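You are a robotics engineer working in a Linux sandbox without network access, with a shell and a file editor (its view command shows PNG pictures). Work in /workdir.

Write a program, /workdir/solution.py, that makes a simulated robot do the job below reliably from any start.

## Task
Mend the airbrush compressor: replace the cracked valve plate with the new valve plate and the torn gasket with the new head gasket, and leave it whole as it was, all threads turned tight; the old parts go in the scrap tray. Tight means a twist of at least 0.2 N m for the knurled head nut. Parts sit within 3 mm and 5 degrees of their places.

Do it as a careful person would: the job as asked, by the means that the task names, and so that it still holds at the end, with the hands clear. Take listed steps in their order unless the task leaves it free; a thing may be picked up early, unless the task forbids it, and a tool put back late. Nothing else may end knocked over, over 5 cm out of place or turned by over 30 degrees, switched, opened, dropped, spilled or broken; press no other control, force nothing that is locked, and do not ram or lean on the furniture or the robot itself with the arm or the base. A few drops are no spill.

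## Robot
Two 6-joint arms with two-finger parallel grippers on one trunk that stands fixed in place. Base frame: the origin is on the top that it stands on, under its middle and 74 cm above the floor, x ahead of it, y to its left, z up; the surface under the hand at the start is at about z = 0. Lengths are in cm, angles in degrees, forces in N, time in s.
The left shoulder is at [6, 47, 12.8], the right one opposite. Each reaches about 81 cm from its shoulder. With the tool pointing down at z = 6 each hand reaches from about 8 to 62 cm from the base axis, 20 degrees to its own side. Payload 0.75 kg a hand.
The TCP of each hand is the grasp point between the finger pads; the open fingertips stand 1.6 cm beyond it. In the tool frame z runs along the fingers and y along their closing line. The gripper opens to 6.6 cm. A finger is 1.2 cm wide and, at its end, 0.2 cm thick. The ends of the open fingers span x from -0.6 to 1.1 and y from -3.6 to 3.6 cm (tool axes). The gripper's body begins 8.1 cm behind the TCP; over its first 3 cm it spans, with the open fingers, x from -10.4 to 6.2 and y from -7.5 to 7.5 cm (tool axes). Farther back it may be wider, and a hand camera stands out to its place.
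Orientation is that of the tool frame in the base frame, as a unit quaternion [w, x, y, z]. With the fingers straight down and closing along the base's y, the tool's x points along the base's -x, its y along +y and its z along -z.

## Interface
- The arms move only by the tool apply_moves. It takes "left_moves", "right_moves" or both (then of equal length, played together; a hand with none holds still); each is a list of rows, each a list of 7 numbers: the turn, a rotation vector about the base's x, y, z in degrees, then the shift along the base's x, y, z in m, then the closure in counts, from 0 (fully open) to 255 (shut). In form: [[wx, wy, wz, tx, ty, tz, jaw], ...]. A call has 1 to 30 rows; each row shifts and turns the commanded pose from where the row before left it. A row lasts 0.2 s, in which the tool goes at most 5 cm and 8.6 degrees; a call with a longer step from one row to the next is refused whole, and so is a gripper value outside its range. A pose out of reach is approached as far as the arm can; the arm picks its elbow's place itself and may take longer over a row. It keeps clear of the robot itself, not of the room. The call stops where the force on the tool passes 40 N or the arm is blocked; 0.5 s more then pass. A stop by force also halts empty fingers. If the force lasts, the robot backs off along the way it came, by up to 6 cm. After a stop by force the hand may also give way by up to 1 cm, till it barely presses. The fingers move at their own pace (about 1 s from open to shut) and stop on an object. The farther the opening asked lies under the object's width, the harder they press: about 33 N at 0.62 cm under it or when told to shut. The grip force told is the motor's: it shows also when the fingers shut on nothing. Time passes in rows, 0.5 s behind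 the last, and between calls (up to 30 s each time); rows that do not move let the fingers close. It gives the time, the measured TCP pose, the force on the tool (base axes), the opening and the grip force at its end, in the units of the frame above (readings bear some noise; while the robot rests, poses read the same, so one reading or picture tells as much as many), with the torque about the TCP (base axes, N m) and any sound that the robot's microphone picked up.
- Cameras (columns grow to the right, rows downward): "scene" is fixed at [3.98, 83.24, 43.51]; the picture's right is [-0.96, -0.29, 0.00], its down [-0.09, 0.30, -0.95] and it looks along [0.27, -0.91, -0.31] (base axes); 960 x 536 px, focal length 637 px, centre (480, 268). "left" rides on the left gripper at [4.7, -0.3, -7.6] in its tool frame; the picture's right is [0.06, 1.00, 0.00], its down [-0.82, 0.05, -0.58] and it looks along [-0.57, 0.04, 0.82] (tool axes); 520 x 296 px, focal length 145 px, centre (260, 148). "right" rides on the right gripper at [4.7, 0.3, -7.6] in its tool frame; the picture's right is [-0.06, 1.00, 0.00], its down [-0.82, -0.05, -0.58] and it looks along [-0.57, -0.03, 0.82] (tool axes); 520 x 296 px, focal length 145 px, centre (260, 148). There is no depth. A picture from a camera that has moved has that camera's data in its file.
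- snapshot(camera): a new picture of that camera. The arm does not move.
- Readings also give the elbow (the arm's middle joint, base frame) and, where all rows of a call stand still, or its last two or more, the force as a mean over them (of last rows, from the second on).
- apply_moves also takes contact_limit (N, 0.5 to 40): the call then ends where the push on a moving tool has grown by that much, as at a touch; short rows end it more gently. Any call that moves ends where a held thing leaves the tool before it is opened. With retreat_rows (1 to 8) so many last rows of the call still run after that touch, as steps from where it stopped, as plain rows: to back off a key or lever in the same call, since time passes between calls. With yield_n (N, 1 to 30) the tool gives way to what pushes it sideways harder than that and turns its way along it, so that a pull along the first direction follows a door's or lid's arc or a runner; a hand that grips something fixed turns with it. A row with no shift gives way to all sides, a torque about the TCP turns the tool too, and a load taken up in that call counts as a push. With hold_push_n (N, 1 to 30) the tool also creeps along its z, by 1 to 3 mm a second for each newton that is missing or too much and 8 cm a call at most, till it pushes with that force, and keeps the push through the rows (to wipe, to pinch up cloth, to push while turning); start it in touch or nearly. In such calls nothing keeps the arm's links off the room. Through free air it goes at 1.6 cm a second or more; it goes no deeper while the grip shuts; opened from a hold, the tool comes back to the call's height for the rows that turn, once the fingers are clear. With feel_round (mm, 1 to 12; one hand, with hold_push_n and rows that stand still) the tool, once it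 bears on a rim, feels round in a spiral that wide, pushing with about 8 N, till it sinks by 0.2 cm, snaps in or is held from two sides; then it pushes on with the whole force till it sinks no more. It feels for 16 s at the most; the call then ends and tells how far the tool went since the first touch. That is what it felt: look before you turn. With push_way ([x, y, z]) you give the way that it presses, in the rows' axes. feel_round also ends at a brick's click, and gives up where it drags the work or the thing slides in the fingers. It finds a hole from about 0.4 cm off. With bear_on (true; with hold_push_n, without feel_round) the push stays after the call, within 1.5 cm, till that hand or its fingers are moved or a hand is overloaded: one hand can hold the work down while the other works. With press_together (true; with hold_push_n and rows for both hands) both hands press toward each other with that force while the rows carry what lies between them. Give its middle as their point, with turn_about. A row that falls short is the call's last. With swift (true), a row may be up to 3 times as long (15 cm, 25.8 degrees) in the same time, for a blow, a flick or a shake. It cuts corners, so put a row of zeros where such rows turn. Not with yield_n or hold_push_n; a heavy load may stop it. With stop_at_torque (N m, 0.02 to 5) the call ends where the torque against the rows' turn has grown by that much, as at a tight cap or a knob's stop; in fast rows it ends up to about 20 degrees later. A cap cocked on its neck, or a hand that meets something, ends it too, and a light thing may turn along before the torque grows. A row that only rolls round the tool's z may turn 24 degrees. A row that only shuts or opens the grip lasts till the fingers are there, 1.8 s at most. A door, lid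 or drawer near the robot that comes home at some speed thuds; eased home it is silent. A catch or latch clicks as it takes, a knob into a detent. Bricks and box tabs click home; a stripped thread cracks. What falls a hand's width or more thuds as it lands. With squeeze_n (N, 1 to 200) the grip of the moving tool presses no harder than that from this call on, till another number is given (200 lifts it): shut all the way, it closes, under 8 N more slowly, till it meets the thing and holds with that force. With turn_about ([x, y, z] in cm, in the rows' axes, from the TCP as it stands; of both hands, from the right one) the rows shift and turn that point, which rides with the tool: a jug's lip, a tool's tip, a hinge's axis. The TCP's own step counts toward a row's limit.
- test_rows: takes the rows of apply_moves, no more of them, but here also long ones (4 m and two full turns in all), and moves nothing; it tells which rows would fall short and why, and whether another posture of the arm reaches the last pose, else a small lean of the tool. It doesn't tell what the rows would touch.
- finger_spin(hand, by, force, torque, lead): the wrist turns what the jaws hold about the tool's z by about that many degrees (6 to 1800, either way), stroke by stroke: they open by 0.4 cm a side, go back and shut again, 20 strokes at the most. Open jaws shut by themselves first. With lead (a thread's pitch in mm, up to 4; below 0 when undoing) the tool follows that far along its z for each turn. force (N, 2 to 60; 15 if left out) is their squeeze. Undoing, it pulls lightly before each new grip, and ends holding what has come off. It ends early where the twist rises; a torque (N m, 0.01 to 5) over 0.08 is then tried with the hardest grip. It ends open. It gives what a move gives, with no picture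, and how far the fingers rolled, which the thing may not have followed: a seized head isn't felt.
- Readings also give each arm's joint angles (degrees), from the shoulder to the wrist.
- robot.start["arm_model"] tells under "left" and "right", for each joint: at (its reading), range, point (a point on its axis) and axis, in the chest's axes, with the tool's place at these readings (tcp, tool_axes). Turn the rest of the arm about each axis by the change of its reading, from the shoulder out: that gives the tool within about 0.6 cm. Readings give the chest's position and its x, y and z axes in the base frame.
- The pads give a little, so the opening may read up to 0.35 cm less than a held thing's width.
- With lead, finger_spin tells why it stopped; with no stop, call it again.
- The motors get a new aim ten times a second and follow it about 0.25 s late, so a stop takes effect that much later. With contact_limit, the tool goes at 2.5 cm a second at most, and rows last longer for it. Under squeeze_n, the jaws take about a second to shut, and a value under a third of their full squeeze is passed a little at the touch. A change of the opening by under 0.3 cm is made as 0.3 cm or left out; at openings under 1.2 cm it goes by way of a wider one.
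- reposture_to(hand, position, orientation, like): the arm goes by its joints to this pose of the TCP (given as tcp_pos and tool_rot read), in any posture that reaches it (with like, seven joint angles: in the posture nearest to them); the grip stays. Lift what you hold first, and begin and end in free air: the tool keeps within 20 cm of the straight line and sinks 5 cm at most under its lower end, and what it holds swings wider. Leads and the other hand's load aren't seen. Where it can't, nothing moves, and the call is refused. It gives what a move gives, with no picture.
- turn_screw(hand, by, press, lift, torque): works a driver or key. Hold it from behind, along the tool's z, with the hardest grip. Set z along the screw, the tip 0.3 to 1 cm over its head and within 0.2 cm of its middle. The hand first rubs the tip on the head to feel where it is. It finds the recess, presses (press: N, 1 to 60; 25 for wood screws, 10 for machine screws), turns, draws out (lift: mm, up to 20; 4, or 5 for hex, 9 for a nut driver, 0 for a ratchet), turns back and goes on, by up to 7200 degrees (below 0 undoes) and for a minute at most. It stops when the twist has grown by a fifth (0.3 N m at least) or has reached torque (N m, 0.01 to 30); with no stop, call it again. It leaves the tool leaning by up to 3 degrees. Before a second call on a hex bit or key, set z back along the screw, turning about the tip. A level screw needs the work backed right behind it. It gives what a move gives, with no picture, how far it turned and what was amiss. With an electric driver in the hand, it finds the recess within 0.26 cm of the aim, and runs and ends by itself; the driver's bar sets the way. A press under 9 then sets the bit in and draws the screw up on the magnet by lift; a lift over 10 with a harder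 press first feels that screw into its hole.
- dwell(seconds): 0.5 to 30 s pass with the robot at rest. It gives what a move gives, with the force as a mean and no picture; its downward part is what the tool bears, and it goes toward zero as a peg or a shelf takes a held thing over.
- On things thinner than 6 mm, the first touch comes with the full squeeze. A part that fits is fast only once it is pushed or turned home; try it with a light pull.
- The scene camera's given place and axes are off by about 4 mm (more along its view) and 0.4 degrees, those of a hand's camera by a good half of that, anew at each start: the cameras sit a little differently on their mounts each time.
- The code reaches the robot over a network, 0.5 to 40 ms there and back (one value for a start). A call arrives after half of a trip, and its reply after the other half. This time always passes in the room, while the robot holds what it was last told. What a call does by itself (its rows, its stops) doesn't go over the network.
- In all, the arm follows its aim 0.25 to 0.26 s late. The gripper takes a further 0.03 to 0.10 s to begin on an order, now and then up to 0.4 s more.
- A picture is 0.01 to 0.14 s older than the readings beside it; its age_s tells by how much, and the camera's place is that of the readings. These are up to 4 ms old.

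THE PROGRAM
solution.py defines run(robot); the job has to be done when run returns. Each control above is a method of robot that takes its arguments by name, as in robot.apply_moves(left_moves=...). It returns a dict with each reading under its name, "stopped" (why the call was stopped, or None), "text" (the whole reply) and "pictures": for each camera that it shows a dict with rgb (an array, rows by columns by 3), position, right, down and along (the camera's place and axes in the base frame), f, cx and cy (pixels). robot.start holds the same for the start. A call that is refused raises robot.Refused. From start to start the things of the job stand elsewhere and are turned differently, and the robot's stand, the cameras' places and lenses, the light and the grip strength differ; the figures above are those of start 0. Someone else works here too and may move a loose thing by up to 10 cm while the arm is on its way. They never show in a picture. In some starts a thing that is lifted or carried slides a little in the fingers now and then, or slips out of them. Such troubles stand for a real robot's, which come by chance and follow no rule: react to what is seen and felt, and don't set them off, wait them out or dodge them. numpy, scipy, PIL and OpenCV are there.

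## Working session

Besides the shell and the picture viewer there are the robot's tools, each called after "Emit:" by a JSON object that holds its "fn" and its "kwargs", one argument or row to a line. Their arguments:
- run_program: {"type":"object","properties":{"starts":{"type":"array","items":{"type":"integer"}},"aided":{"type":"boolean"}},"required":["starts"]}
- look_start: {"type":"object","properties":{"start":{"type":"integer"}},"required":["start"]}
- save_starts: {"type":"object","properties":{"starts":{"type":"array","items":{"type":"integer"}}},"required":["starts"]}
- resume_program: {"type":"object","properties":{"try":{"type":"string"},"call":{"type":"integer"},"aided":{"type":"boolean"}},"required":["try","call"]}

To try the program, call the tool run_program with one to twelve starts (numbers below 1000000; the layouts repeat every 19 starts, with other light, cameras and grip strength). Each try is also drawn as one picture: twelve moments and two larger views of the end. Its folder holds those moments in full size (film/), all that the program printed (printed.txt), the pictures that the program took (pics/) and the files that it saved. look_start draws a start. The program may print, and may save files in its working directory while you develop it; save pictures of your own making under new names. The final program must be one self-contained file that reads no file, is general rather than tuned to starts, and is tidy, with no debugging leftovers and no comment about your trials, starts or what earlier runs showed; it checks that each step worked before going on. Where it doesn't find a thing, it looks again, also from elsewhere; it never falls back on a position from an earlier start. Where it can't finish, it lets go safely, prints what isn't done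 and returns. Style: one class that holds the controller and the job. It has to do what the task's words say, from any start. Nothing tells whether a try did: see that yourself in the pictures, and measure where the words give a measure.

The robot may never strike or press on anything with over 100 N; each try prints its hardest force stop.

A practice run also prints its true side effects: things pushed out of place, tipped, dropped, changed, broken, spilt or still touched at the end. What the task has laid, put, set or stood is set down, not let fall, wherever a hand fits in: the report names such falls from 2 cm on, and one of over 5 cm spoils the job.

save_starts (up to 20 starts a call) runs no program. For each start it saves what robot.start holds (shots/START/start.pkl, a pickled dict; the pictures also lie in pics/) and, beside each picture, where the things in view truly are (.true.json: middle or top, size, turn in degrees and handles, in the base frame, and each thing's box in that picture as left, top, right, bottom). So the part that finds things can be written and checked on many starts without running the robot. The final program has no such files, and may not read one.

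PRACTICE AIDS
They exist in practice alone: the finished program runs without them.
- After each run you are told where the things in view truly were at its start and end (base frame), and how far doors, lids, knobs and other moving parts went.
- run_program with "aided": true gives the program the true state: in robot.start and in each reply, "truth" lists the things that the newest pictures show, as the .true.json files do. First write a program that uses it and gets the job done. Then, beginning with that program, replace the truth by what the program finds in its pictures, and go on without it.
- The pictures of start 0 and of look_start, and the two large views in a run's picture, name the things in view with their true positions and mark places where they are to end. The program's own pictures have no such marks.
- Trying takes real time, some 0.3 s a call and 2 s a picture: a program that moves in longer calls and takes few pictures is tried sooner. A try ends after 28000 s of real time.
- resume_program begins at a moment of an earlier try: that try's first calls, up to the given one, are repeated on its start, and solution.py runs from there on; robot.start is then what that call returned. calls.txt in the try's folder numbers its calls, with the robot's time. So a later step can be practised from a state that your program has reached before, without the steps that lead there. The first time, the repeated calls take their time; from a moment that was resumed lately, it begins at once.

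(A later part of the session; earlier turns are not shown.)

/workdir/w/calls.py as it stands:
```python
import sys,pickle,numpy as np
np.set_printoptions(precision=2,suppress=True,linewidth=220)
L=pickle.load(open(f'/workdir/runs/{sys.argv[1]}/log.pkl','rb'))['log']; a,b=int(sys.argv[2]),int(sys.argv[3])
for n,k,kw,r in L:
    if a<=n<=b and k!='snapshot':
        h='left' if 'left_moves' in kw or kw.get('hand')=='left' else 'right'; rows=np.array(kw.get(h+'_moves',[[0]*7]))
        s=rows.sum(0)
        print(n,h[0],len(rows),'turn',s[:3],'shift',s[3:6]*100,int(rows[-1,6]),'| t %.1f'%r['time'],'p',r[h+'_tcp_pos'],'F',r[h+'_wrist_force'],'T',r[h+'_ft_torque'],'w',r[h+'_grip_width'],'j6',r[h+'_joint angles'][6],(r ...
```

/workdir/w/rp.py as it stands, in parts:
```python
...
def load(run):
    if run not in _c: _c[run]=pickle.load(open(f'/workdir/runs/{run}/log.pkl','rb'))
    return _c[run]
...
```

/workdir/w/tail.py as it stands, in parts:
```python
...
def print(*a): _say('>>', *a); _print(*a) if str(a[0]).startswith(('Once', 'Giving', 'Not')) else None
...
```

```bash
cd /workdir/w; sed -n '/STEP 1 /,$p' ../runs/030_start70/trace.txt | head -70 | cut -c1-230; python3 calls.py 030_start70 52 86
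```

```text
STEP 1 take the first nut off call 38 time 58.0
  travel 39 right [  38.59   -1.22   22.54    6.11   -4.35 -160.  ] miss [ 0.07 -0.39  0.51] [ 4.22 -3.1  -0.03]
  sight 40 compressor  True 0.6 1 chg [ 0.09 -0.1   0.    0.    0.    0.11] off [-0.22 -0.14  0.94]
  lower 46 calls 6 until 1.90 got 1.62 miss [0.04 0.09] [ 2.52 -1.9  -0.06] F [3.2, 7.3, 4.2]
  sight 47 compressor  True 0.61 1 chg [-0.01  0.01  0.    0.    0.    0.  ] off [-0.23 -0.13  0.94]
  lower 52 calls 5 until 0.00 got -0.26 miss [0.08 0.08] [ 0.21  0.07 -0.12] F [5.7, 8.5, 3.2]
  settle 57 calls 5 [0.08 0.08] [0.13 0.12] dz 0.04
  shut 58 first nut 2.35 33.4
  settle 70 calls 8 [-0.56  0.11] [-0.41  0.31] dz 0.52
  shut 71 first nut 2.38 13.0
REPLY 79 stopped in row 2 (right hand): the arm was blocked (hand on something outside); the commanded pose is now the measured one []
  settle 82 calls 8 [ 2.71 -1.7 ] [ 1.8  -1.26] dz 0.71
  shut 84 first nut 0.0 0.1
>> Once more: the first nut is not between the fingers.
  travel 86 right [34.3  -7.19 25.    0.    0.    0.  ] miss [0.25 0.1  0.16] [-0.5  -0.02 -0.71]
  sight 87 compressor  False 0.11 4 chg [0. 0. 0. 0. 0. 0.] 
  travel 88 right [34.3  -7.19 25.    0.    0.   70.  ] miss [0.18 0.08 0.18] [-0.3   0.01 -0.65]
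  sight 89 compressor  False 0.07 4 chg [0. 0. 0. 0. 0. 0.] 
  travel 90 right [ 34.3   -7.19  25.     0.     0.   -70.  ] miss [-0.06 -0.05  0.9 ] [-0.07  0.02  0.48]
  sight 91 compressor  False 0.13 4 chg [0. 0. 0. 0. 0. 0.] 
  identify 91 first nut True 0.44 guess [38.54 -1.22 19.  ] astray tilt 0 axis 0 ERR [-0.13 -0.11  0.25] true [37.9, -0.2, 18.2] yaw -101.0 tilt 0
STEP 1 take the first nut off call 91 time 141.6
 route first nut park right park lean 16 to [ 22.5 -16.    0. ] 62 tip 0 cpu 0.0
  travel 92 right [37.4  -0.36 22.75 13.27 -8.94  0.  ] miss [ 0.06 -0.17  0.72] [ 0.44 -0.67 -0.65]
  sight 93 first nut astray True 0.45 4 chg [ 0.06 -0.   -0.01 -0.   -0.   -0.  ] ERR [-0.1  -0.07  0.24] true [37.9, -0.2, 18.2] yaw -101.0 tilt 0
  lower 96 calls 3 until 2.20 got 1.88 miss [-0.14  0.15] [-0.31 -0.09  0.32] F [4.7, 6.7, 3.7]
  sight 97 first nut astray True 0.5 4 chg [-0.    0.    0.02 -0.01 -0.   -0.  ] ERR [-0.1  -0.07  0.26] true [37.9, -0.2, 18.2] yaw -101.0 tilt 0
  lower 101 calls 4 until -0.40 got -0.44 miss [-0.02 -0.05] [-0.77  0.71  0.39] F [8.1, 13.1, 3.7]
  shut 102 first nut 2.32 32.8
  lift 105 calls 3 False [-0.34  0.02  0.04] F [-10.7, -12.6, -20.7]
  lower 105 calls 0 until 0.00 got -0.40 miss [-0.39 -0.21] [-3.08  2.35  0.18] F [-10.7, -12.6, -20.7]
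>> Once more: the first nut does not come off.
STEP 1 take the first nut off call 106 time 157.5
 route first nut park right park lean 16 to [ 22.5 -16.    0. ] 62 tip 0 cpu 0.0
  travel 107 right [37.43 -0.32 22.75 13.27 -8.95  0.  ] miss [ 0.21  0.06 -0.64] [-0.58  0.06 -0.08]
  sight 108 first nut astray True 0.53 4 chg [-0.24  0.27 -0.02 -0.01  0.    0.  ] ERR [-0.16 -0.11  0.24] true [37.6, -0.2, 18.2] yaw -101.0 tilt 0
  lower 109 calls 1 until 2.20 got 2.10 miss [-0.06  0.14] [-0.8   0.18  0.04] F [9.3, 12.8, 4.6]
  sight 110 first nut astray True 0.51 4 chg [ 0.05 -0.03 -0.01 -0.01  0.   -0.  ] ERR [-0.1  -0.08  0.23] true [37.6, -0.2, 18.2] yaw -101.0 tilt 0
  lower 118 calls 8 until -0.40 got -0.45 miss [-0.17  0.12] [-0.13 -0.12  0.22] F [7.4, 11.5, 3.4]
  settle 119 calls 1 [-0.17  0.12] [-0.06 -0.03] dz -0.01
  shut 120 first nut 2.32 33.0
  lift 123 calls 3 False [-0.4  -0.02  0.05] F [-4.0, -2.9, -17.5]
  lower 123 calls 0 until 0.00 got -0.48 miss [-0.39 -0.08] [-1.64  1.15  0.46] F [-4.0, -2.9, -17.5]
>> Once more: the first nut does not come off.
STEP 1 take the first nut off call 124 time 173.5
 route first nut park right park lean 16 to [ 22.5 -16.    0. ] 62 tip 0 cpu 0.0
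  travel 125 right [37.13 -0.34 22.75 13.29 -8.9   0.  ] miss [-0.05 -0.35  0.16] [ 0.17 -0.59 -0.17]
  sight 126 first nut astray True 0.5 4 chg [-0.25  0.34 -0.   -0.   -0.   -0.  ] ERR [-0.02  0.    0.22] true [37.1, -0.3, 18.2] yaw -101.0 tilt 0
  lower 128 calls 2 until 2.20 got 2.12 miss [-0.07  0.19] [-0.15  0.39  0.04] F [5.2, 6.8, 4.0]
  sight 129 first nut astray True 0.51 4 chg [-0.01 -0.01  0.02 -0.01 -0.   -0.  ] ERR [-0.02 -0.01  0.24] true [37.1, -0.3, 18.2] yaw -101.0 tilt 0
  lower 135 calls 6 until -0.40 got -0.36 miss [-0.04 -0.06] [-1.23  0.84  0.13] F [8.1, 11.9, 3.0]
  shut 136 first nut 2.32 33.2
  lift 139 calls 3 False [-0.48 -0.04  0.03] F [-6.5, -5.6, -21.9]
  lower 139 calls 0 until 0.00 got -0.33 miss [-0.46 -0.11] [-2.22  1.87  0.54] F [-6.5, -5.6, -21.9]
>> Once more: the first nut does not come off.
STEP 1 take the first nut off call 140 time 187.5
 route first nut park right park lean 16 to [ 22.5 -16.    0. ] 62 tip 0 cpu 0.0
  travel 141 right [36.71 -0.38 22.75 13.34 -8.83  0.  ] miss [ 0.09 -0.26 -0.21] [-0.18 -0.01 -0.2 ]
  sight 142 first nut astray True 0.5 4 chg [-0.31  0.37  0.   -0.    0.   -0.  ] ERR [-0.1  -0.06  0.25] true [36.7, -0.3, 18.2] yaw -100.0 tilt 0
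  lower 144 calls 2 until 2.20 got 1.87 miss [-0.01  0.17] [-0.84 -0.14  0.07] F [9.3, 12.3, 4.6]
  sight 145 first nut astray True 0.51 4 chg [ 0.01  0.02 -0.03 -0.    0.   -0.  ] ERR [-0.11 -0.04  0.22] true [36.7, -0.3, 18.2] yaw -100.0 tilt 0
  lower 153 calls 8 until -0.40 got -0.33 miss [0.03 0.02] [ 0.45 -0.1   0.12] F [6.7, 9.9, 3.3]
  shut 154 first nut 2.32 33.0
  lift 157 calls 3 False [-0.43 -0.05  0.06] F [-1.3, 0.2, -14.2]
  lower 157 calls 0 until 0.00 got -0.27 miss [-0.36 -0.08] [-1.02  1.03  0.77] F [-1.3, 0.2, -14.2]
>> Once more: the first nut does not come off.
STEP 1 take the first nut off call 158 time 203.3
 route first nut park right park lean 12 to [ 22.5 -16.    0. ] 62 tip 0 cpu 0.0
  travel 159 right [36.28 -0.33 22.74 10.04 -6.56  0.  ] miss [ 0.11 -0.31  0.23] [ 0.04 -0.68 -0.28]
  sight 160 first nut astray True 0.57 4 chg [-0.28  0.32  0.01  0.    0.   -0.  ] ERR [-0.04  0.01  0.22] true [36.2, -0.4, 18.2] yaw -100.0 tilt 0
52 r 2 turn [0. 0. 0.] shift [-0.06 -0.06 -0.15] 93 | t 75.2 p [38.77, -1.76, 18.46] F [5.7, 8.5, 3.2] T [-0.13, 0.01, -0.07] w 4.21 j6 158.7  
53 r 2 turn [0. 0. 0.] shift [-0.06 -0.06  0.18] 93 | t 76.1 p [38.74, -1.79, 18.28] F [6.6, 10.5, 4.2] T [-0.02, -0.04, -0.07] w 4.21 j6 158.7  
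54 r 2 turn [0. 0. 0.] shift [-0.03 -0.04  0.31] 93 | t 77.1 p [38.62, -2.0, 18.33] F [-2.1, -4.1, -3.7] T [0.04, -0.1, -0.11] w 4.21 j6 158.7  
55 r 2 turn [0. 0. 0.] shift [0.05 0.11 0.28] 93 | t 78.0 p [38.63, -1.98, 19.43] F [-8.9, -11.8, -5.6] T [0.06, -0.05, -0.07] w 4.21 j6 158.7  
56 r 2 turn [0. 0. 0.] shift [ 0.04  0.1  -0.49] 93 | t 78.9 p [38.78, -1.77, 19.2] F [2.1, 3.4, 3.7] T [-0.12, 0.04, -0.01] w 4.21 j6 158.7  
57 r 2 turn [0. 0. 0.] shift [-0.06 -0.05 -0.34] 93 | t 79.9 p [38.82, -1.72, 18.5] F [3.8, 7.4, 3.6] T [-0.09, 0.06, -0.03] w 4.21 j6 158.7  
58 r 1 turn [0. 0. 0.] shift [0. 0. 0.] 255 | t 81.3 p [38.73, -1.74, 18.07] F [3.7, 6.6, 0.1] T [0.0, 0.0, -0.06] w 2.35 j6 158.7  
59 r 30 turn [-12.69 -23.07 176.35] shift [ 0.   -0.01  0.05] 255 | t 87.8 p [37.27, -1.21, 18.24] F [-2.1, 7.1, 0.3] T [-1.07, 1.93, -1.1] w 2.32 j6 -17.0  
60 r 23 turn [ -9.73 -17.69 135.2 ] shift [-0.01  0.    0.04] 255 | t 93.0 p [38.05, -0.6, 18.13] F [7.7, 17.7, 1.5] T [0.15, 0.32, -0.13] w 2.2 j6 -155.9  
61 r 1 turn [0. 0. 0.] shift [0. 0. 0.] 116 | t 94.8 p [37.98, -0.65, 18.34] F [-7.6, -12.3, -5.9] T [0.04, -0.08, 0.03] w 3.62 j6 -156.0  
62 r 14 turn [  22.42   40.78 -311.54] shift [0. 0. 0.] 116 | t 98.3 p [38.26, -1.61, 18.33] F [-8.5, -8.6, -5.2] T [0.03, -0.09, 0.07] w 3.65 j6 158.2  
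63 r 2 turn [0. 0. 0.] shift [ 0.39 -0.07  0.34] 116 | t 99.2 p [38.27, -1.52, 18.83] F [-11.3, -11.5, -6.9] T [0.03, -0.06, 0.0] w 3.65 j6 158.3  
64 r 2 turn [0. 0. 0.] shift [ 0.39 -0.14 -0.01] 116 | t 100.2 p [38.33, -1.42, 18.85] F [-5.8, -4.9, -1.6] T [-0.21, 0.08, -0.04] w 3.65 j6 157.9  
65 r 2 turn [0. 0. 0.] shift [ 0.35 -0.21 -0.02] 116 | t 101.1 p [38.34, -1.41, 18.85] F [-11.2, -11.1, -5.7] T [-0.07, -0.03, -0.07] w 3.68 j6 157.5  
66 r 2 turn [ 0.02  0.04 -0.33] shift [ 0.34 -0.22 -0.02] 116 | t 102.0 p [38.36, -1.4, 18.85] F [-13.4, -12.6, -6.4] T [0.04, -0.03, -0.05] w 3.68 j6 157.2  
67 r 2 turn [ 0.03  0.06 -0.53] shift [ 0.33 -0.22 -0.02] 116 | t 103.0 p [38.37, -1.4, 18.85] F [-9.1, -4.4, -1.1] T [-0.08, 0.06, 0.0] w 3.71 j6 157.1  
68 r 2 turn [ 0.03  0.06 -0.53] shift [ 0.32 -0.22 -0.02] 116 | t 103.9 p [38.38, -1.4, 18.84] F [-8.1, -0.2, 1.1] T [-0.13, 0.1, -0.02] w 3.71 j6 157.1  
69 r 2 turn [ 0.02  0.05 -0.47] shift [ 0.31 -0.22 -0.01] 116 | t 104.8 p [38.41, -1.4, 18.87] F [-17.3, -10.7, -5.3] T [0.06, -0.07, 0.05] w 3.74 j6 157.2  
70 r 2 turn [ 0.02  0.05 -0.45] shift [ 0.29 -0.22 -0.03] 116 | t 105.8 p [38.42, -1.41, 18.86] F [-10.1, -2.6, 0.4] T [-0.11, 0.14, 0.15] w 3.74 j6 157.2  
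71 r 1 turn [0. 0. 0.] shift [0. 0. 0.] 255 | t 107.7 p [37.93, -1.15, 18.85] F [-14.6, -5.6, -0.3] T [0.18, 0.15, 0.15] w 2.38 j6 157.4  
72 r 14 turn [-22.66 -40.56 311.56] shift [-0.01 -0.01  0.09] 255 | t 111.0 p [37.82, -0.82, 18.89] F [-16.5, -6.9, -5.8] T [0.05, 0.05, -0.09] w 2.41 j6 -156.6  
73 r 1 turn [0. 0. 0.] shift [0. 0. 0.] 116 | t 112.0 p [38.81, -1.03, 18.54] F [0.4, 14.3, 4.6] T [0.09, 0.06, -0.04] w 3.71 j6 -157.2  
74 r 14 turn [  22.67   40.54 -311.56] shift [0. 0. 0.] 116 | t 115.4 p [41.51, -3.43, 18.82] F [-7.0, -8.0, -3.5] T [-0.01, -0.08, 0.07] w 3.6 j6 157.1  
75 r 2 turn [0. 0. 0.] shift [-2.07  1.34  0.06] 116 | t 116.3 p [41.25, -3.24, 18.4] F [11.7, 7.2, 5.6] T [0.09, 0.11, 0.14] w 3.54 j6 159.6  
76 r 2 turn [-0.1  -0.12  1.24] shift [-1.72  1.06  0.35] 116 | t 117.3 p [41.19, -3.27, 18.45] F [17.3, 8.6, 4.2] T [0.13, 0.08, 0.1] w 3.48 j6 160.7  
77 r 2 turn [0.63 0.56 1.82] shift [-1.67  1.08  0.32] 116 | t 118.2 p [41.12, -3.27, 18.47] F [17.4, -1.0, -2.0] T [0.11, 0.03, -0.05] w 3.42 j6 161.2  
78 r 2 turn [0.65 0.77 2.08] shift [-1.63  1.08  0.3 ] 116 | t 119.2 p [40.5, -3.03, 19.51] F [3.5, -22.5, -10.0] T [0.08, -0.1, -0.04] w 3.39 j6 161.3  
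79 r 2 turn [-0.15 -0.16  1.65] shift [-1.19  0.91 -0.43] 116 | t 120.3 p [40.76, -2.89, 19.53] F [0.0, -0.1, -0.7] T [0.03, -0.05, -0.01] w 3.6 j6 161.2 stopped in row 2 (right hand): the arm was blocked (hand on something  
80 r 2 turn [0.47 0.92 1.86] shift [-1.54  0.94 -0.45] 116 | t 121.2 p [40.72, -2.9, 19.51] F [10.9, 7.5, 9.9] T [-0.12, 0.08, -0.03] w 3.54 j6 161.2  
81 r 2 turn [-0.17 -0.19  1.69] shift [-1.34  0.82 -0.43] 116 | t 122.1 p [40.67, -2.94, 19.49] F [13.7, 6.1, 11.1] T [0.05, 0.26, -0.03] w 3.48 j6 161.2  
82 r 2 turn [-0.45  1.35  1.78] shift [-1.31  0.85 -0.42] 116 | t 123.1 p [40.6, -2.99, 19.51] F [2.8, -11.7, 2.0] T [0.13, -0.08, -0.23] w 3.42 j6 161.2  
83 r 1 turn [0. 0. 0.] shift [0. 0. 0.] 255 | t 125.0 p [39.22, -2.13, 19.33] F [4.7, -6.0, 6.7] T [0.1, 0.03, -0.04] w 0.0 j6 160.9  
84 r 3 turn [0. 0. 0.] shift [0. 0. 0.] 255 | t 126.2 p [39.22, -2.13, 19.33] F [5.6, -5.4, 6.4] T [0.12, 0.03, -0.05] w 0.0 j6 160.9  
85 r 1 turn [0. 0. 0.] shift [0. 0. 0.] 212 | t 127.1 p [39.7, -2.31, 19.38] F [12.7, 3.4, 12.2] T [-0.02, 0.09, -0.05] w 0.96 j6 160.9  
86 r 28 turn [-20.51 -17.59 156.81] shift [-2.2  -7.53  7.26] 0 | t 133.3 p [34.67, -7.61, 25.17] F [10.0, 11.8, 7.0] T [-0.09, 0.02, -0.12] w 6.61 j6 -0.8  
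```

```bash
cd /workdir/w; cat > fs.py <<'E'
import sys,glob,pickle,numpy as np
np.set_printoptions(precision=2,suppress=True,linewidth=220)
for d in sorted(sum((glob.glob('/workdir/runs/'+p) for p in sys.argv[1:]),[])):
    try: D=pickle.load(open(d+'/log.pkl','rb'))
    except Exception: continue
    L=D['log']; 
    def comp(n,after):
        ks=sorted(k for k in D['shots'] if k>0 and (k>n if after else k<n))
        for k in (ks if after else ks[::-1]):
            t=[t for t in (D['shots'][k]['truth'] or []) if t['name']=='airbrush compressor']
            if t: return np.r_[t[0]['centre'][:2],t[0]['yaw']]
    for i,(n,k,kw,r) in enumerate(L):
        if k!='apply_moves': continue
        h='left' if 'left_moves' in kw else 'right'; rows=np.array(kw[h+'_moves'])
        if len(rows)==30 and rows[-1,6]==255 and abs(rows[:,3:6]).max()<1e-3:
            s=rows.sum(0); lean=np.degrees(np.arctan2(np.hypot(s[0],s[1]),s[2]))
            p0=np.array(L[i-1][3][h+'_tcp_pos']); r2=L[i+1][3]
            a,b=comp(n,0),comp(n,1)
            print(d[-11:],n,h[0],'lean %.1f'%lean,'d1',np.array(r[h+'_tcp_pos'])-p0,'d2',np.array(r2[h+'_tcp_pos'])-p0,'T',r[h+'_ft_torque'],r2[h+'_ft_torque'],'w',L[i-1][3][h+'_grip_width'],r[h+'_grip_width'],r2[h+'_grip_width'],'comp',None if a is None or b is None else b-a)
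E
python3 fs.py '024*' '025*' '030*'
```

```text
024_start20 52 r lean 4.8 d1 [-0.02 -0.03  0.04] d2 [0.02 0.04 0.07] T [0.18, -0.11, -0.12] [-0.05, -0.02, -0.09] w 2.37 2.32 2.32 comp [0. 0. 0.]
024_start20 173 r lean 4.3 d1 [-0.02 -0.11  0.07] d2 [0.06 0.02 0.09] T [-0.04, 0.0, -0.09] [-0.03, 0.01, -0.09] w 2.37 2.34 2.34 comp [0. 0. 0.]
024_start21 54 l lean 1.9 d1 [ 0.1  -0.11  0.03] d2 [0.04 0.01 0.11] T [-0.02, -0.12, -0.1] [-0.09, -0.18, -0.07] w 2.44 2.44 2.44 comp [0. 0. 0.]
024_start21 134 r lean 2.2 d1 [-0.03 -0.11  0.03] d2 [0.06 0.04 0.08] T [0.18, -0.14, -0.06] [-0.21, -0.09, -0.12] w 2.42 2.34 2.33 comp [0. 0. 0.]
024_start23 64 r lean 6.4 d1 [0.1  0.28 0.12] d2 [-0.01  0.16  0.08] T [0.19, 0.51, -0.15] [-0.05, 0.18, -0.05] w 2.44 2.32 2.32 comp [0. 0. 0.]
024_start23 183 r lean 1.1 d1 [0.04 0.13 0.06] d2 [0.02 0.09 0.11] T [0.04, -0.35, -0.11] [-0.03, -0.23, -0.08] w 2.41 2.32 2.32 comp [0. 0. 0.]
024_start24 51 l lean 3.8 d1 [ 0.14 -0.13  0.08] d2 [0.06 0.04 0.12] T [-0.01, -0.26, -0.08] [0.11, -0.29, -0.08] w 2.48 2.48 2.48 comp [0. 0. 0.]
024_start24 126 r lean 2.9 d1 [-0.05  0.07  0.08] d2 [-0.06  0.04  0.13] T [0.07, -0.21, -0.08] [-0.13, -0.08, -0.09] w 2.38 2.31 2.31 comp [0. 0. 0.]
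024_start27 55 l lean 2.9 d1 [ 0.04 -0.1   0.03] d2 [0.03 0.02 0.09] T [-0.05, -0.1, -0.07] [0.01, -0.02, -0.11] w 2.34 2.31 2.31 comp [0. 0. 0.]
024_start27 172 r lean 3.5 d1 [0.01 0.1  0.02] d2 [-0.05  0.02  0.08] T [-0.02, 0.14, -0.07] [-0.05, 0.13, -0.08] w 2.34 2.31 2.31 comp [0. 0. 0.]
024_start28 54 l lean 2.6 d1 [ 0.04 -0.07  0.06] d2 [0.02 0.03 0.1 ] T [-0.11, -0.22, -0.14] [-0.08, -0.21, -0.07] w 2.31 2.31 2.31 comp [0. 0. 0.]
024_start28 175 l lean 2.5 d1 [ 0.   -0.01  0.07] d2 [0.   0.   0.12] T [-0.31, 0.03, -0.11] [-0.19, 0.08, -0.12] w 2.31 2.31 2.31 comp [0. 0. 0.]
024_start30 53 l lean 1.8 d1 [ 0.02 -0.05  0.05] d2 [-0.02  0.03  0.07] T [0.17, 0.02, -0.13] [0.11, 0.05, -0.09] w 2.47 2.3 2.3 comp [0. 0. 0.]
024_start30 169 r lean 1.9 d1 [0.   0.07 0.04] d2 [-0.03 -0.01  0.09] T [0.25, -0.23, -0.11] [-0.14, -0.09, -0.13] w 2.48 2.48 2.48 comp [0. 0. 0.]
024_start32 59 r lean 8.2 d1 [0.04 0.07 0.06] d2 [0.04 0.07 0.02] T [0.27, 0.28, -0.09] [-0.02, 0.14, -0.05] w 2.48 2.31 2.34 comp [ -0.9   1.8 -11. ]
024_start32 141 l lean 12.9 d1 [-0.06  0.17  0.58] d2 [ 0.01 -0.01  0.1 ] T [-0.04, -0.12, -0.11] [0.04, 0.13, -0.08] w 2.38 2.34 2.31 comp [ 1.6  0.1 -7. ]
024_start32 172 l lean 17.2 d1 [-0.03  0.08  0.16] d2 [-0.05 -0.04  0.14] T [0.29, 0.1, -0.11] [0.12, 0.07, -0.09] w 2.38 2.31 2.31 comp [0. 0. 0.]
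024_start32 250 r lean 14.7 d1 [-0.01  0.01  0.16] d2 [-0.12 -0.02  0.37] T [0.05, -0.11, -0.07] [-0.2, 0.17, -0.05] w 2.48 2.34 2.31 comp [0. 0. 0.]
024_start32 333 r lean 2.2 d1 [-0.1  -0.35  0.04] d2 [ 0.19 -0.02  0.11] T [-0.29, -0.03, -0.13] [0.21, 0.01, -0.09] w 2.48 2.31 2.31 comp [0. 0. 0.]
024_start34 55 l lean 2.5 d1 [ 0.01 -0.01  0.05] d2 [0.   0.01 0.09] T [-0.16, -0.01, -0.12] [-0.08, -0.1, -0.1] w 2.47 2.47 2.47 comp [0. 0. 0.]
024_start34 131 l lean 2.3 d1 [ 0.01 -0.03  0.06] d2 [0.02 0.   0.12] T [-0.28, 0.12, -0.12] [-0.18, 0.19, -0.08] w 2.51 2.51 2.51 comp [0. 0. 0.]
024_start37 54 l lean 5.0 d1 [ 0.05 -0.05  0.04] d2 [0.   0.04 0.04] T [-0.04, -0.24, -0.08] [0.09, -0.14, -0.11] w 2.41 2.32 2.32 comp [0. 0. 0.]
024_start37 130 l lean 4.5 d1 [ 0.01 -0.01  0.04] d2 [ 0.03 -0.03  0.1 ] T [-0.11, 0.17, -0.13] [-0.28, 0.04, -0.11] w 2.46 2.32 2.32 comp [0. 0. 0.]
025_start40 54 l lean 1.4 d1 [ 0.09 -0.06  0.04] d2 [0.07 0.06 0.1 ] T [-0.26, -0.08, -0.11] [-0.05, 0.19, -0.09] w 2.45 2.45 2.45 comp [0.  0.1 0. ]
025_start40 139 r lean 1.9 d1 [-0.02 -0.05  0.04] d2 [0.08 0.1  0.06] T [-0.03, -0.02, -0.11] [-0.15, -0.22, -0.13] w 2.44 2.33 2.32 comp [ 0.  -0.1  0. ]
025_start41 58 l lean 3.6 d1 [-0.05  0.07  0.04] d2 [-0.04 -0.08  0.08] T [0.25, 0.02, -0.12] [0.12, -0.08, -0.13] w 2.42 2.38 2.34 comp [0. 0. 0.]
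025_start41 147 r lean 2.5 d1 [0.03 0.16 0.08] d2 [-0.03  0.04  0.11] T [0.1, 0.08, -0.12] [0.02, 0.16, -0.1] w 2.34 2.31 2.31 comp [0. 0. 0.]
025_start42 55 r lean 5.7 d1 [ 0.01  0.02 -0.05] d2 [ 0.06  0.04 -0.07] T [-0.08, 0.26, -0.11] [0.21, 0.03, -0.14] w 2.44 2.31 2.31 comp [0. 0. 0.]
025_start42 132 r lean 8.1 d1 [-1.95  1.23 -0.24] d2 [-1.98  1.26 -0.25] T [-0.04, -0.03, 0.07] [-0.07, 0.03, 0.08] w 2.47 0.0 1.1 comp [0. 0. 0.]
025_start42 150 r lean 6.6 d1 [0.08 0.27 0.  ] d2 [-0.06  0.06  0.  ] T [0.09, 0.04, -0.04] [0.11, -0.01, -0.06] w 2.31 2.31 2.31 comp [0. 0. 0.]
025_start42 193 r lean 6.9 d1 [-0.02 -0.04  0.14] d2 [0.01 0.02 0.1 ] T [0.08, 0.03, -0.03] [-0.15, 0.07, -0.12] w 2.31 2.31 2.31 comp [0. 0. 0.]
025_start42 246 r lean 1.7 d1 [0.05 0.22 0.06] d2 [-0.05  0.06  0.12] T [0.09, -0.05, -0.02] [0.08, -0.25, -0.1] w 2.41 2.41 2.33 comp [0. 0. 0.]
025_start43 50 l lean 3.1 d1 [ 0.11 -0.07  0.07] d2 [0.05 0.04 0.08] T [-0.39, -0.05, -0.15] [-0.17, 0.03, -0.09] w 2.5 2.5 2.5 comp [0. 0. 0.]
025_start43 139 r lean 3.0 d1 [-0.03  0.    0.06] d2 [0.02 0.02 0.12] T [-0.07, -0.17, -0.1] [-0.08, -0.23, -0.12] w 2.35 2.33 2.33 comp [0. 0. 0.]
025_start45 52 l lean 3.8 d1 [-0.13  0.12  0.03] d2 [ 0.02 -0.1   0.08] T [-0.1, 0.03, -0.09] [-0.02, -0.11, -0.1] w 2.47 2.31 2.31 comp [0. 0. 0.]
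025_start45 132 l lean 4.0 d1 [-0.06  0.11  0.04] d2 [-0.04  0.    0.09] T [-0.12, 0.14, -0.11] [-0.11, 0.13, -0.1] w 2.5 2.5 2.5 comp [0. 0. 0.]
025_start47 55 l lean 2.5 d1 [ 0.02 -0.03  0.05] d2 [0.   0.04 0.07] T [-0.03, -0.08, -0.08] [-0.12, -0.22, -0.1] w 2.33 2.3 2.3 comp [0. 0. 0.]
025_start47 141 l lean 2.6 d1 [-0.03 -0.02  0.07] d2 [-0.02 -0.02  0.11] T [-0.13, 0.04, -0.13] [-0.17, -0.27, -0.11] w 2.33 2.3 2.3 comp [0. 0. 0.]
030_start57 54 l lean 0.8 d1 [ 0.15 -0.12  0.09] d2 [0.08 0.05 0.12] T [-0.12, -0.24, -0.09] [0.07, 0.07, -0.1] w 2.31 2.31 2.31 comp [0. 0. 0.]
030_start57 146 r lean 3.1 d1 [-0.01 -0.35  0.01] d2 [ 0.2  -0.02  0.08] T [-0.05, 0.31, -0.06] [-0.05, 0.09, -0.12] w 2.41 2.31 2.31 comp [0. 0. 0.]
030_start58 49 r lean 4.7 d1 [-0.03 -0.15  0.08] d2 [ 0.03 -0.03  0.11] T [-0.03, -0.11, -0.1] [0.01, -0.07, -0.14] w 2.36 2.32 2.32 comp [0. 0. 0.]
030_start58 137 r lean 4.3 d1 [-0.01  0.03  0.05] d2 [0.04 0.07 0.11] T [0.15, 0.14, -0.13] [-0.12, 0.06, -0.09] w 2.4 2.32 2.32 comp [0. 0. 0.]
030_start59 53 l lean 1.4 d1 [-0.12  0.16  0.06] d2 [-0.08 -0.08  0.13] T [-0.15, -0.06, -0.12] [0.05, 0.21, -0.07] w 2.47 2.34 2.34 comp [0. 0. 0.]
030_start59 139 r lean 2.2 d1 [0.01 0.19 0.05] d2 [-0.05  0.02  0.1 ] T [0.22, -0.21, -0.1] [0.19, -0.03, -0.12] w 2.42 2.42 2.42 comp [0. 0. 0.]
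030_start60 54 l lean 3.7 d1 [-0.04  0.07  0.04] d2 [ 0.   -0.11  0.1 ] T [0.14, 0.03, -0.15] [-0.23, 0.02, -0.13] w 2.41 2.33 2.33 comp [0. 0. 0.]
030_start60 140 r lean 1.8 d1 [-0.06 -0.1   0.06] d2 [ 0.02 -0.02  0.1 ] T [0.13, -0.18, -0.1] [-0.19, -0.14, -0.1] w 2.35 2.33 2.33 comp [0. 0. 0.]
030_start61 54 r lean 5.7 d1 [0.01 0.18 0.05] d2 [-0.02  0.13  0.04] T [0.2, -0.09, -0.1] [0.29, 0.04, -0.06] w 2.45 2.32 2.32 comp [0. 0. 0.]
030_start61 143 r lean 1.4 d1 [-0.08 -0.07  0.03] d2 [0.04 0.02 0.08] T [0.06, -0.2, -0.1] [-0.1, -0.22, -0.1] w 2.39 2.34 2.32 comp [0. 0. 0.]
030_start62 49 l lean 3.8 d1 [ 0.12 -0.11  0.08] d2 [0.06 0.05 0.12] T [-0.1, -0.19, -0.04] [-0.12, -0.14, -0.11] w 2.48 2.48 2.48 comp [0. 0. 0.]
030_start62 132 r lean 2.9 d1 [-0.03 -0.02  0.05] d2 [0.01 0.01 0.1 ] T [-0.07, -0.09, -0.09] [-0.2, -0.14, -0.11] w 2.38 2.3 2.3 comp [0. 0. 0.]
030_start63 56 l lean 1.2 d1 [-0.1   0.14  0.03] d2 [-0.04 -0.14  0.09] T [-0.04, -0.04, -0.1] [-0.07, -0.18, -0.12] w 2.46 2.35 2.34 comp [0. 0. 0.]
030_start63 142 r lean 2.4 d1 [-0.01 -0.2   0.05] d2 [ 0.1  -0.05  0.1 ] T [-0.01, 0.0, -0.14] [-0.06, -0.1, -0.07] w 2.3 2.3 2.3 comp [0. 0. 0.]
030_start64 52 l lean 3.7 d1 [ 0.13 -0.1   0.09] d2 [0.02 0.08 0.09] T [-0.14, -0.15, -0.1] [-0.1, -0.1, -0.06] w 2.48 2.3 2.3 comp [0. 0. 0.]
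030_start64 134 l lean 4.1 d1 [ 0.01 -0.03  0.08] d2 [0.   0.01 0.11] T [-0.16, 0.13, -0.11] [0.02, 0.13, -0.1] w 2.48 2.48 2.48 comp [0. 0. 0.]
030_start65 54 l lean 3.1 d1 [ 0.   -0.02  0.05] d2 [0.   0.01 0.08] T [0.15, 0.01, -0.09] [0.04, -0.09, -0.08] w 2.32 2.3 2.3 comp [0. 0. 0.]
030_start65 140 r lean 2.9 d1 [0.04 0.06 0.05] d2 [-0.02  0.    0.07] T [0.22, 0.03, -0.09] [0.21, -0.1, -0.09] w 2.3 2.3 2.3 comp [0. 0. 0.]
030_start70 59 r lean 8.5 d1 [-1.46  0.53  0.17] d2 [-0.68  1.14  0.06] T [-1.07, 1.93, -1.1] [0.15, 0.32, -0.13] w 2.35 2.32 2.2 comp [ 0.4  0.8 22. ]
030_start72 53 l lean 2.5 d1 [ 0.03 -0.02  0.04] d2 [ 0.   -0.01  0.05] T [0.15, -0.16, -0.13] [0.03, -0.28, -0.11] w 2.48 2.48 2.48 comp [0. 0. 0.]
030_start72 132 l lean 2.5 d1 [-0.12  0.12  0.05] d2 [-0.06 -0.02  0.09] T [-0.2, -0.06, -0.1] [0.01, 0.29, -0.08] w 2.48 2.48 2.48 comp [0. 0. 0.]
030_start75 55 l lean 4.7 d1 [ 0.15 -0.11  0.05] d2 [0.02 0.09 0.08] T [0.08, -0.25, -0.07] [-0.02, -0.15, -0.11] w 2.38 2.31 2.31 comp [0. 0. 0.]
030_start75 137 l lean 4.8 d1 [ 0.35 -0.29  0.04] d2 [0.22 0.   0.09] T [-0.36, -0.19, -0.09] [-0.1, -0.01, -0.1] w 2.45 2.31 2.31 comp [0. 0. 0.]
```

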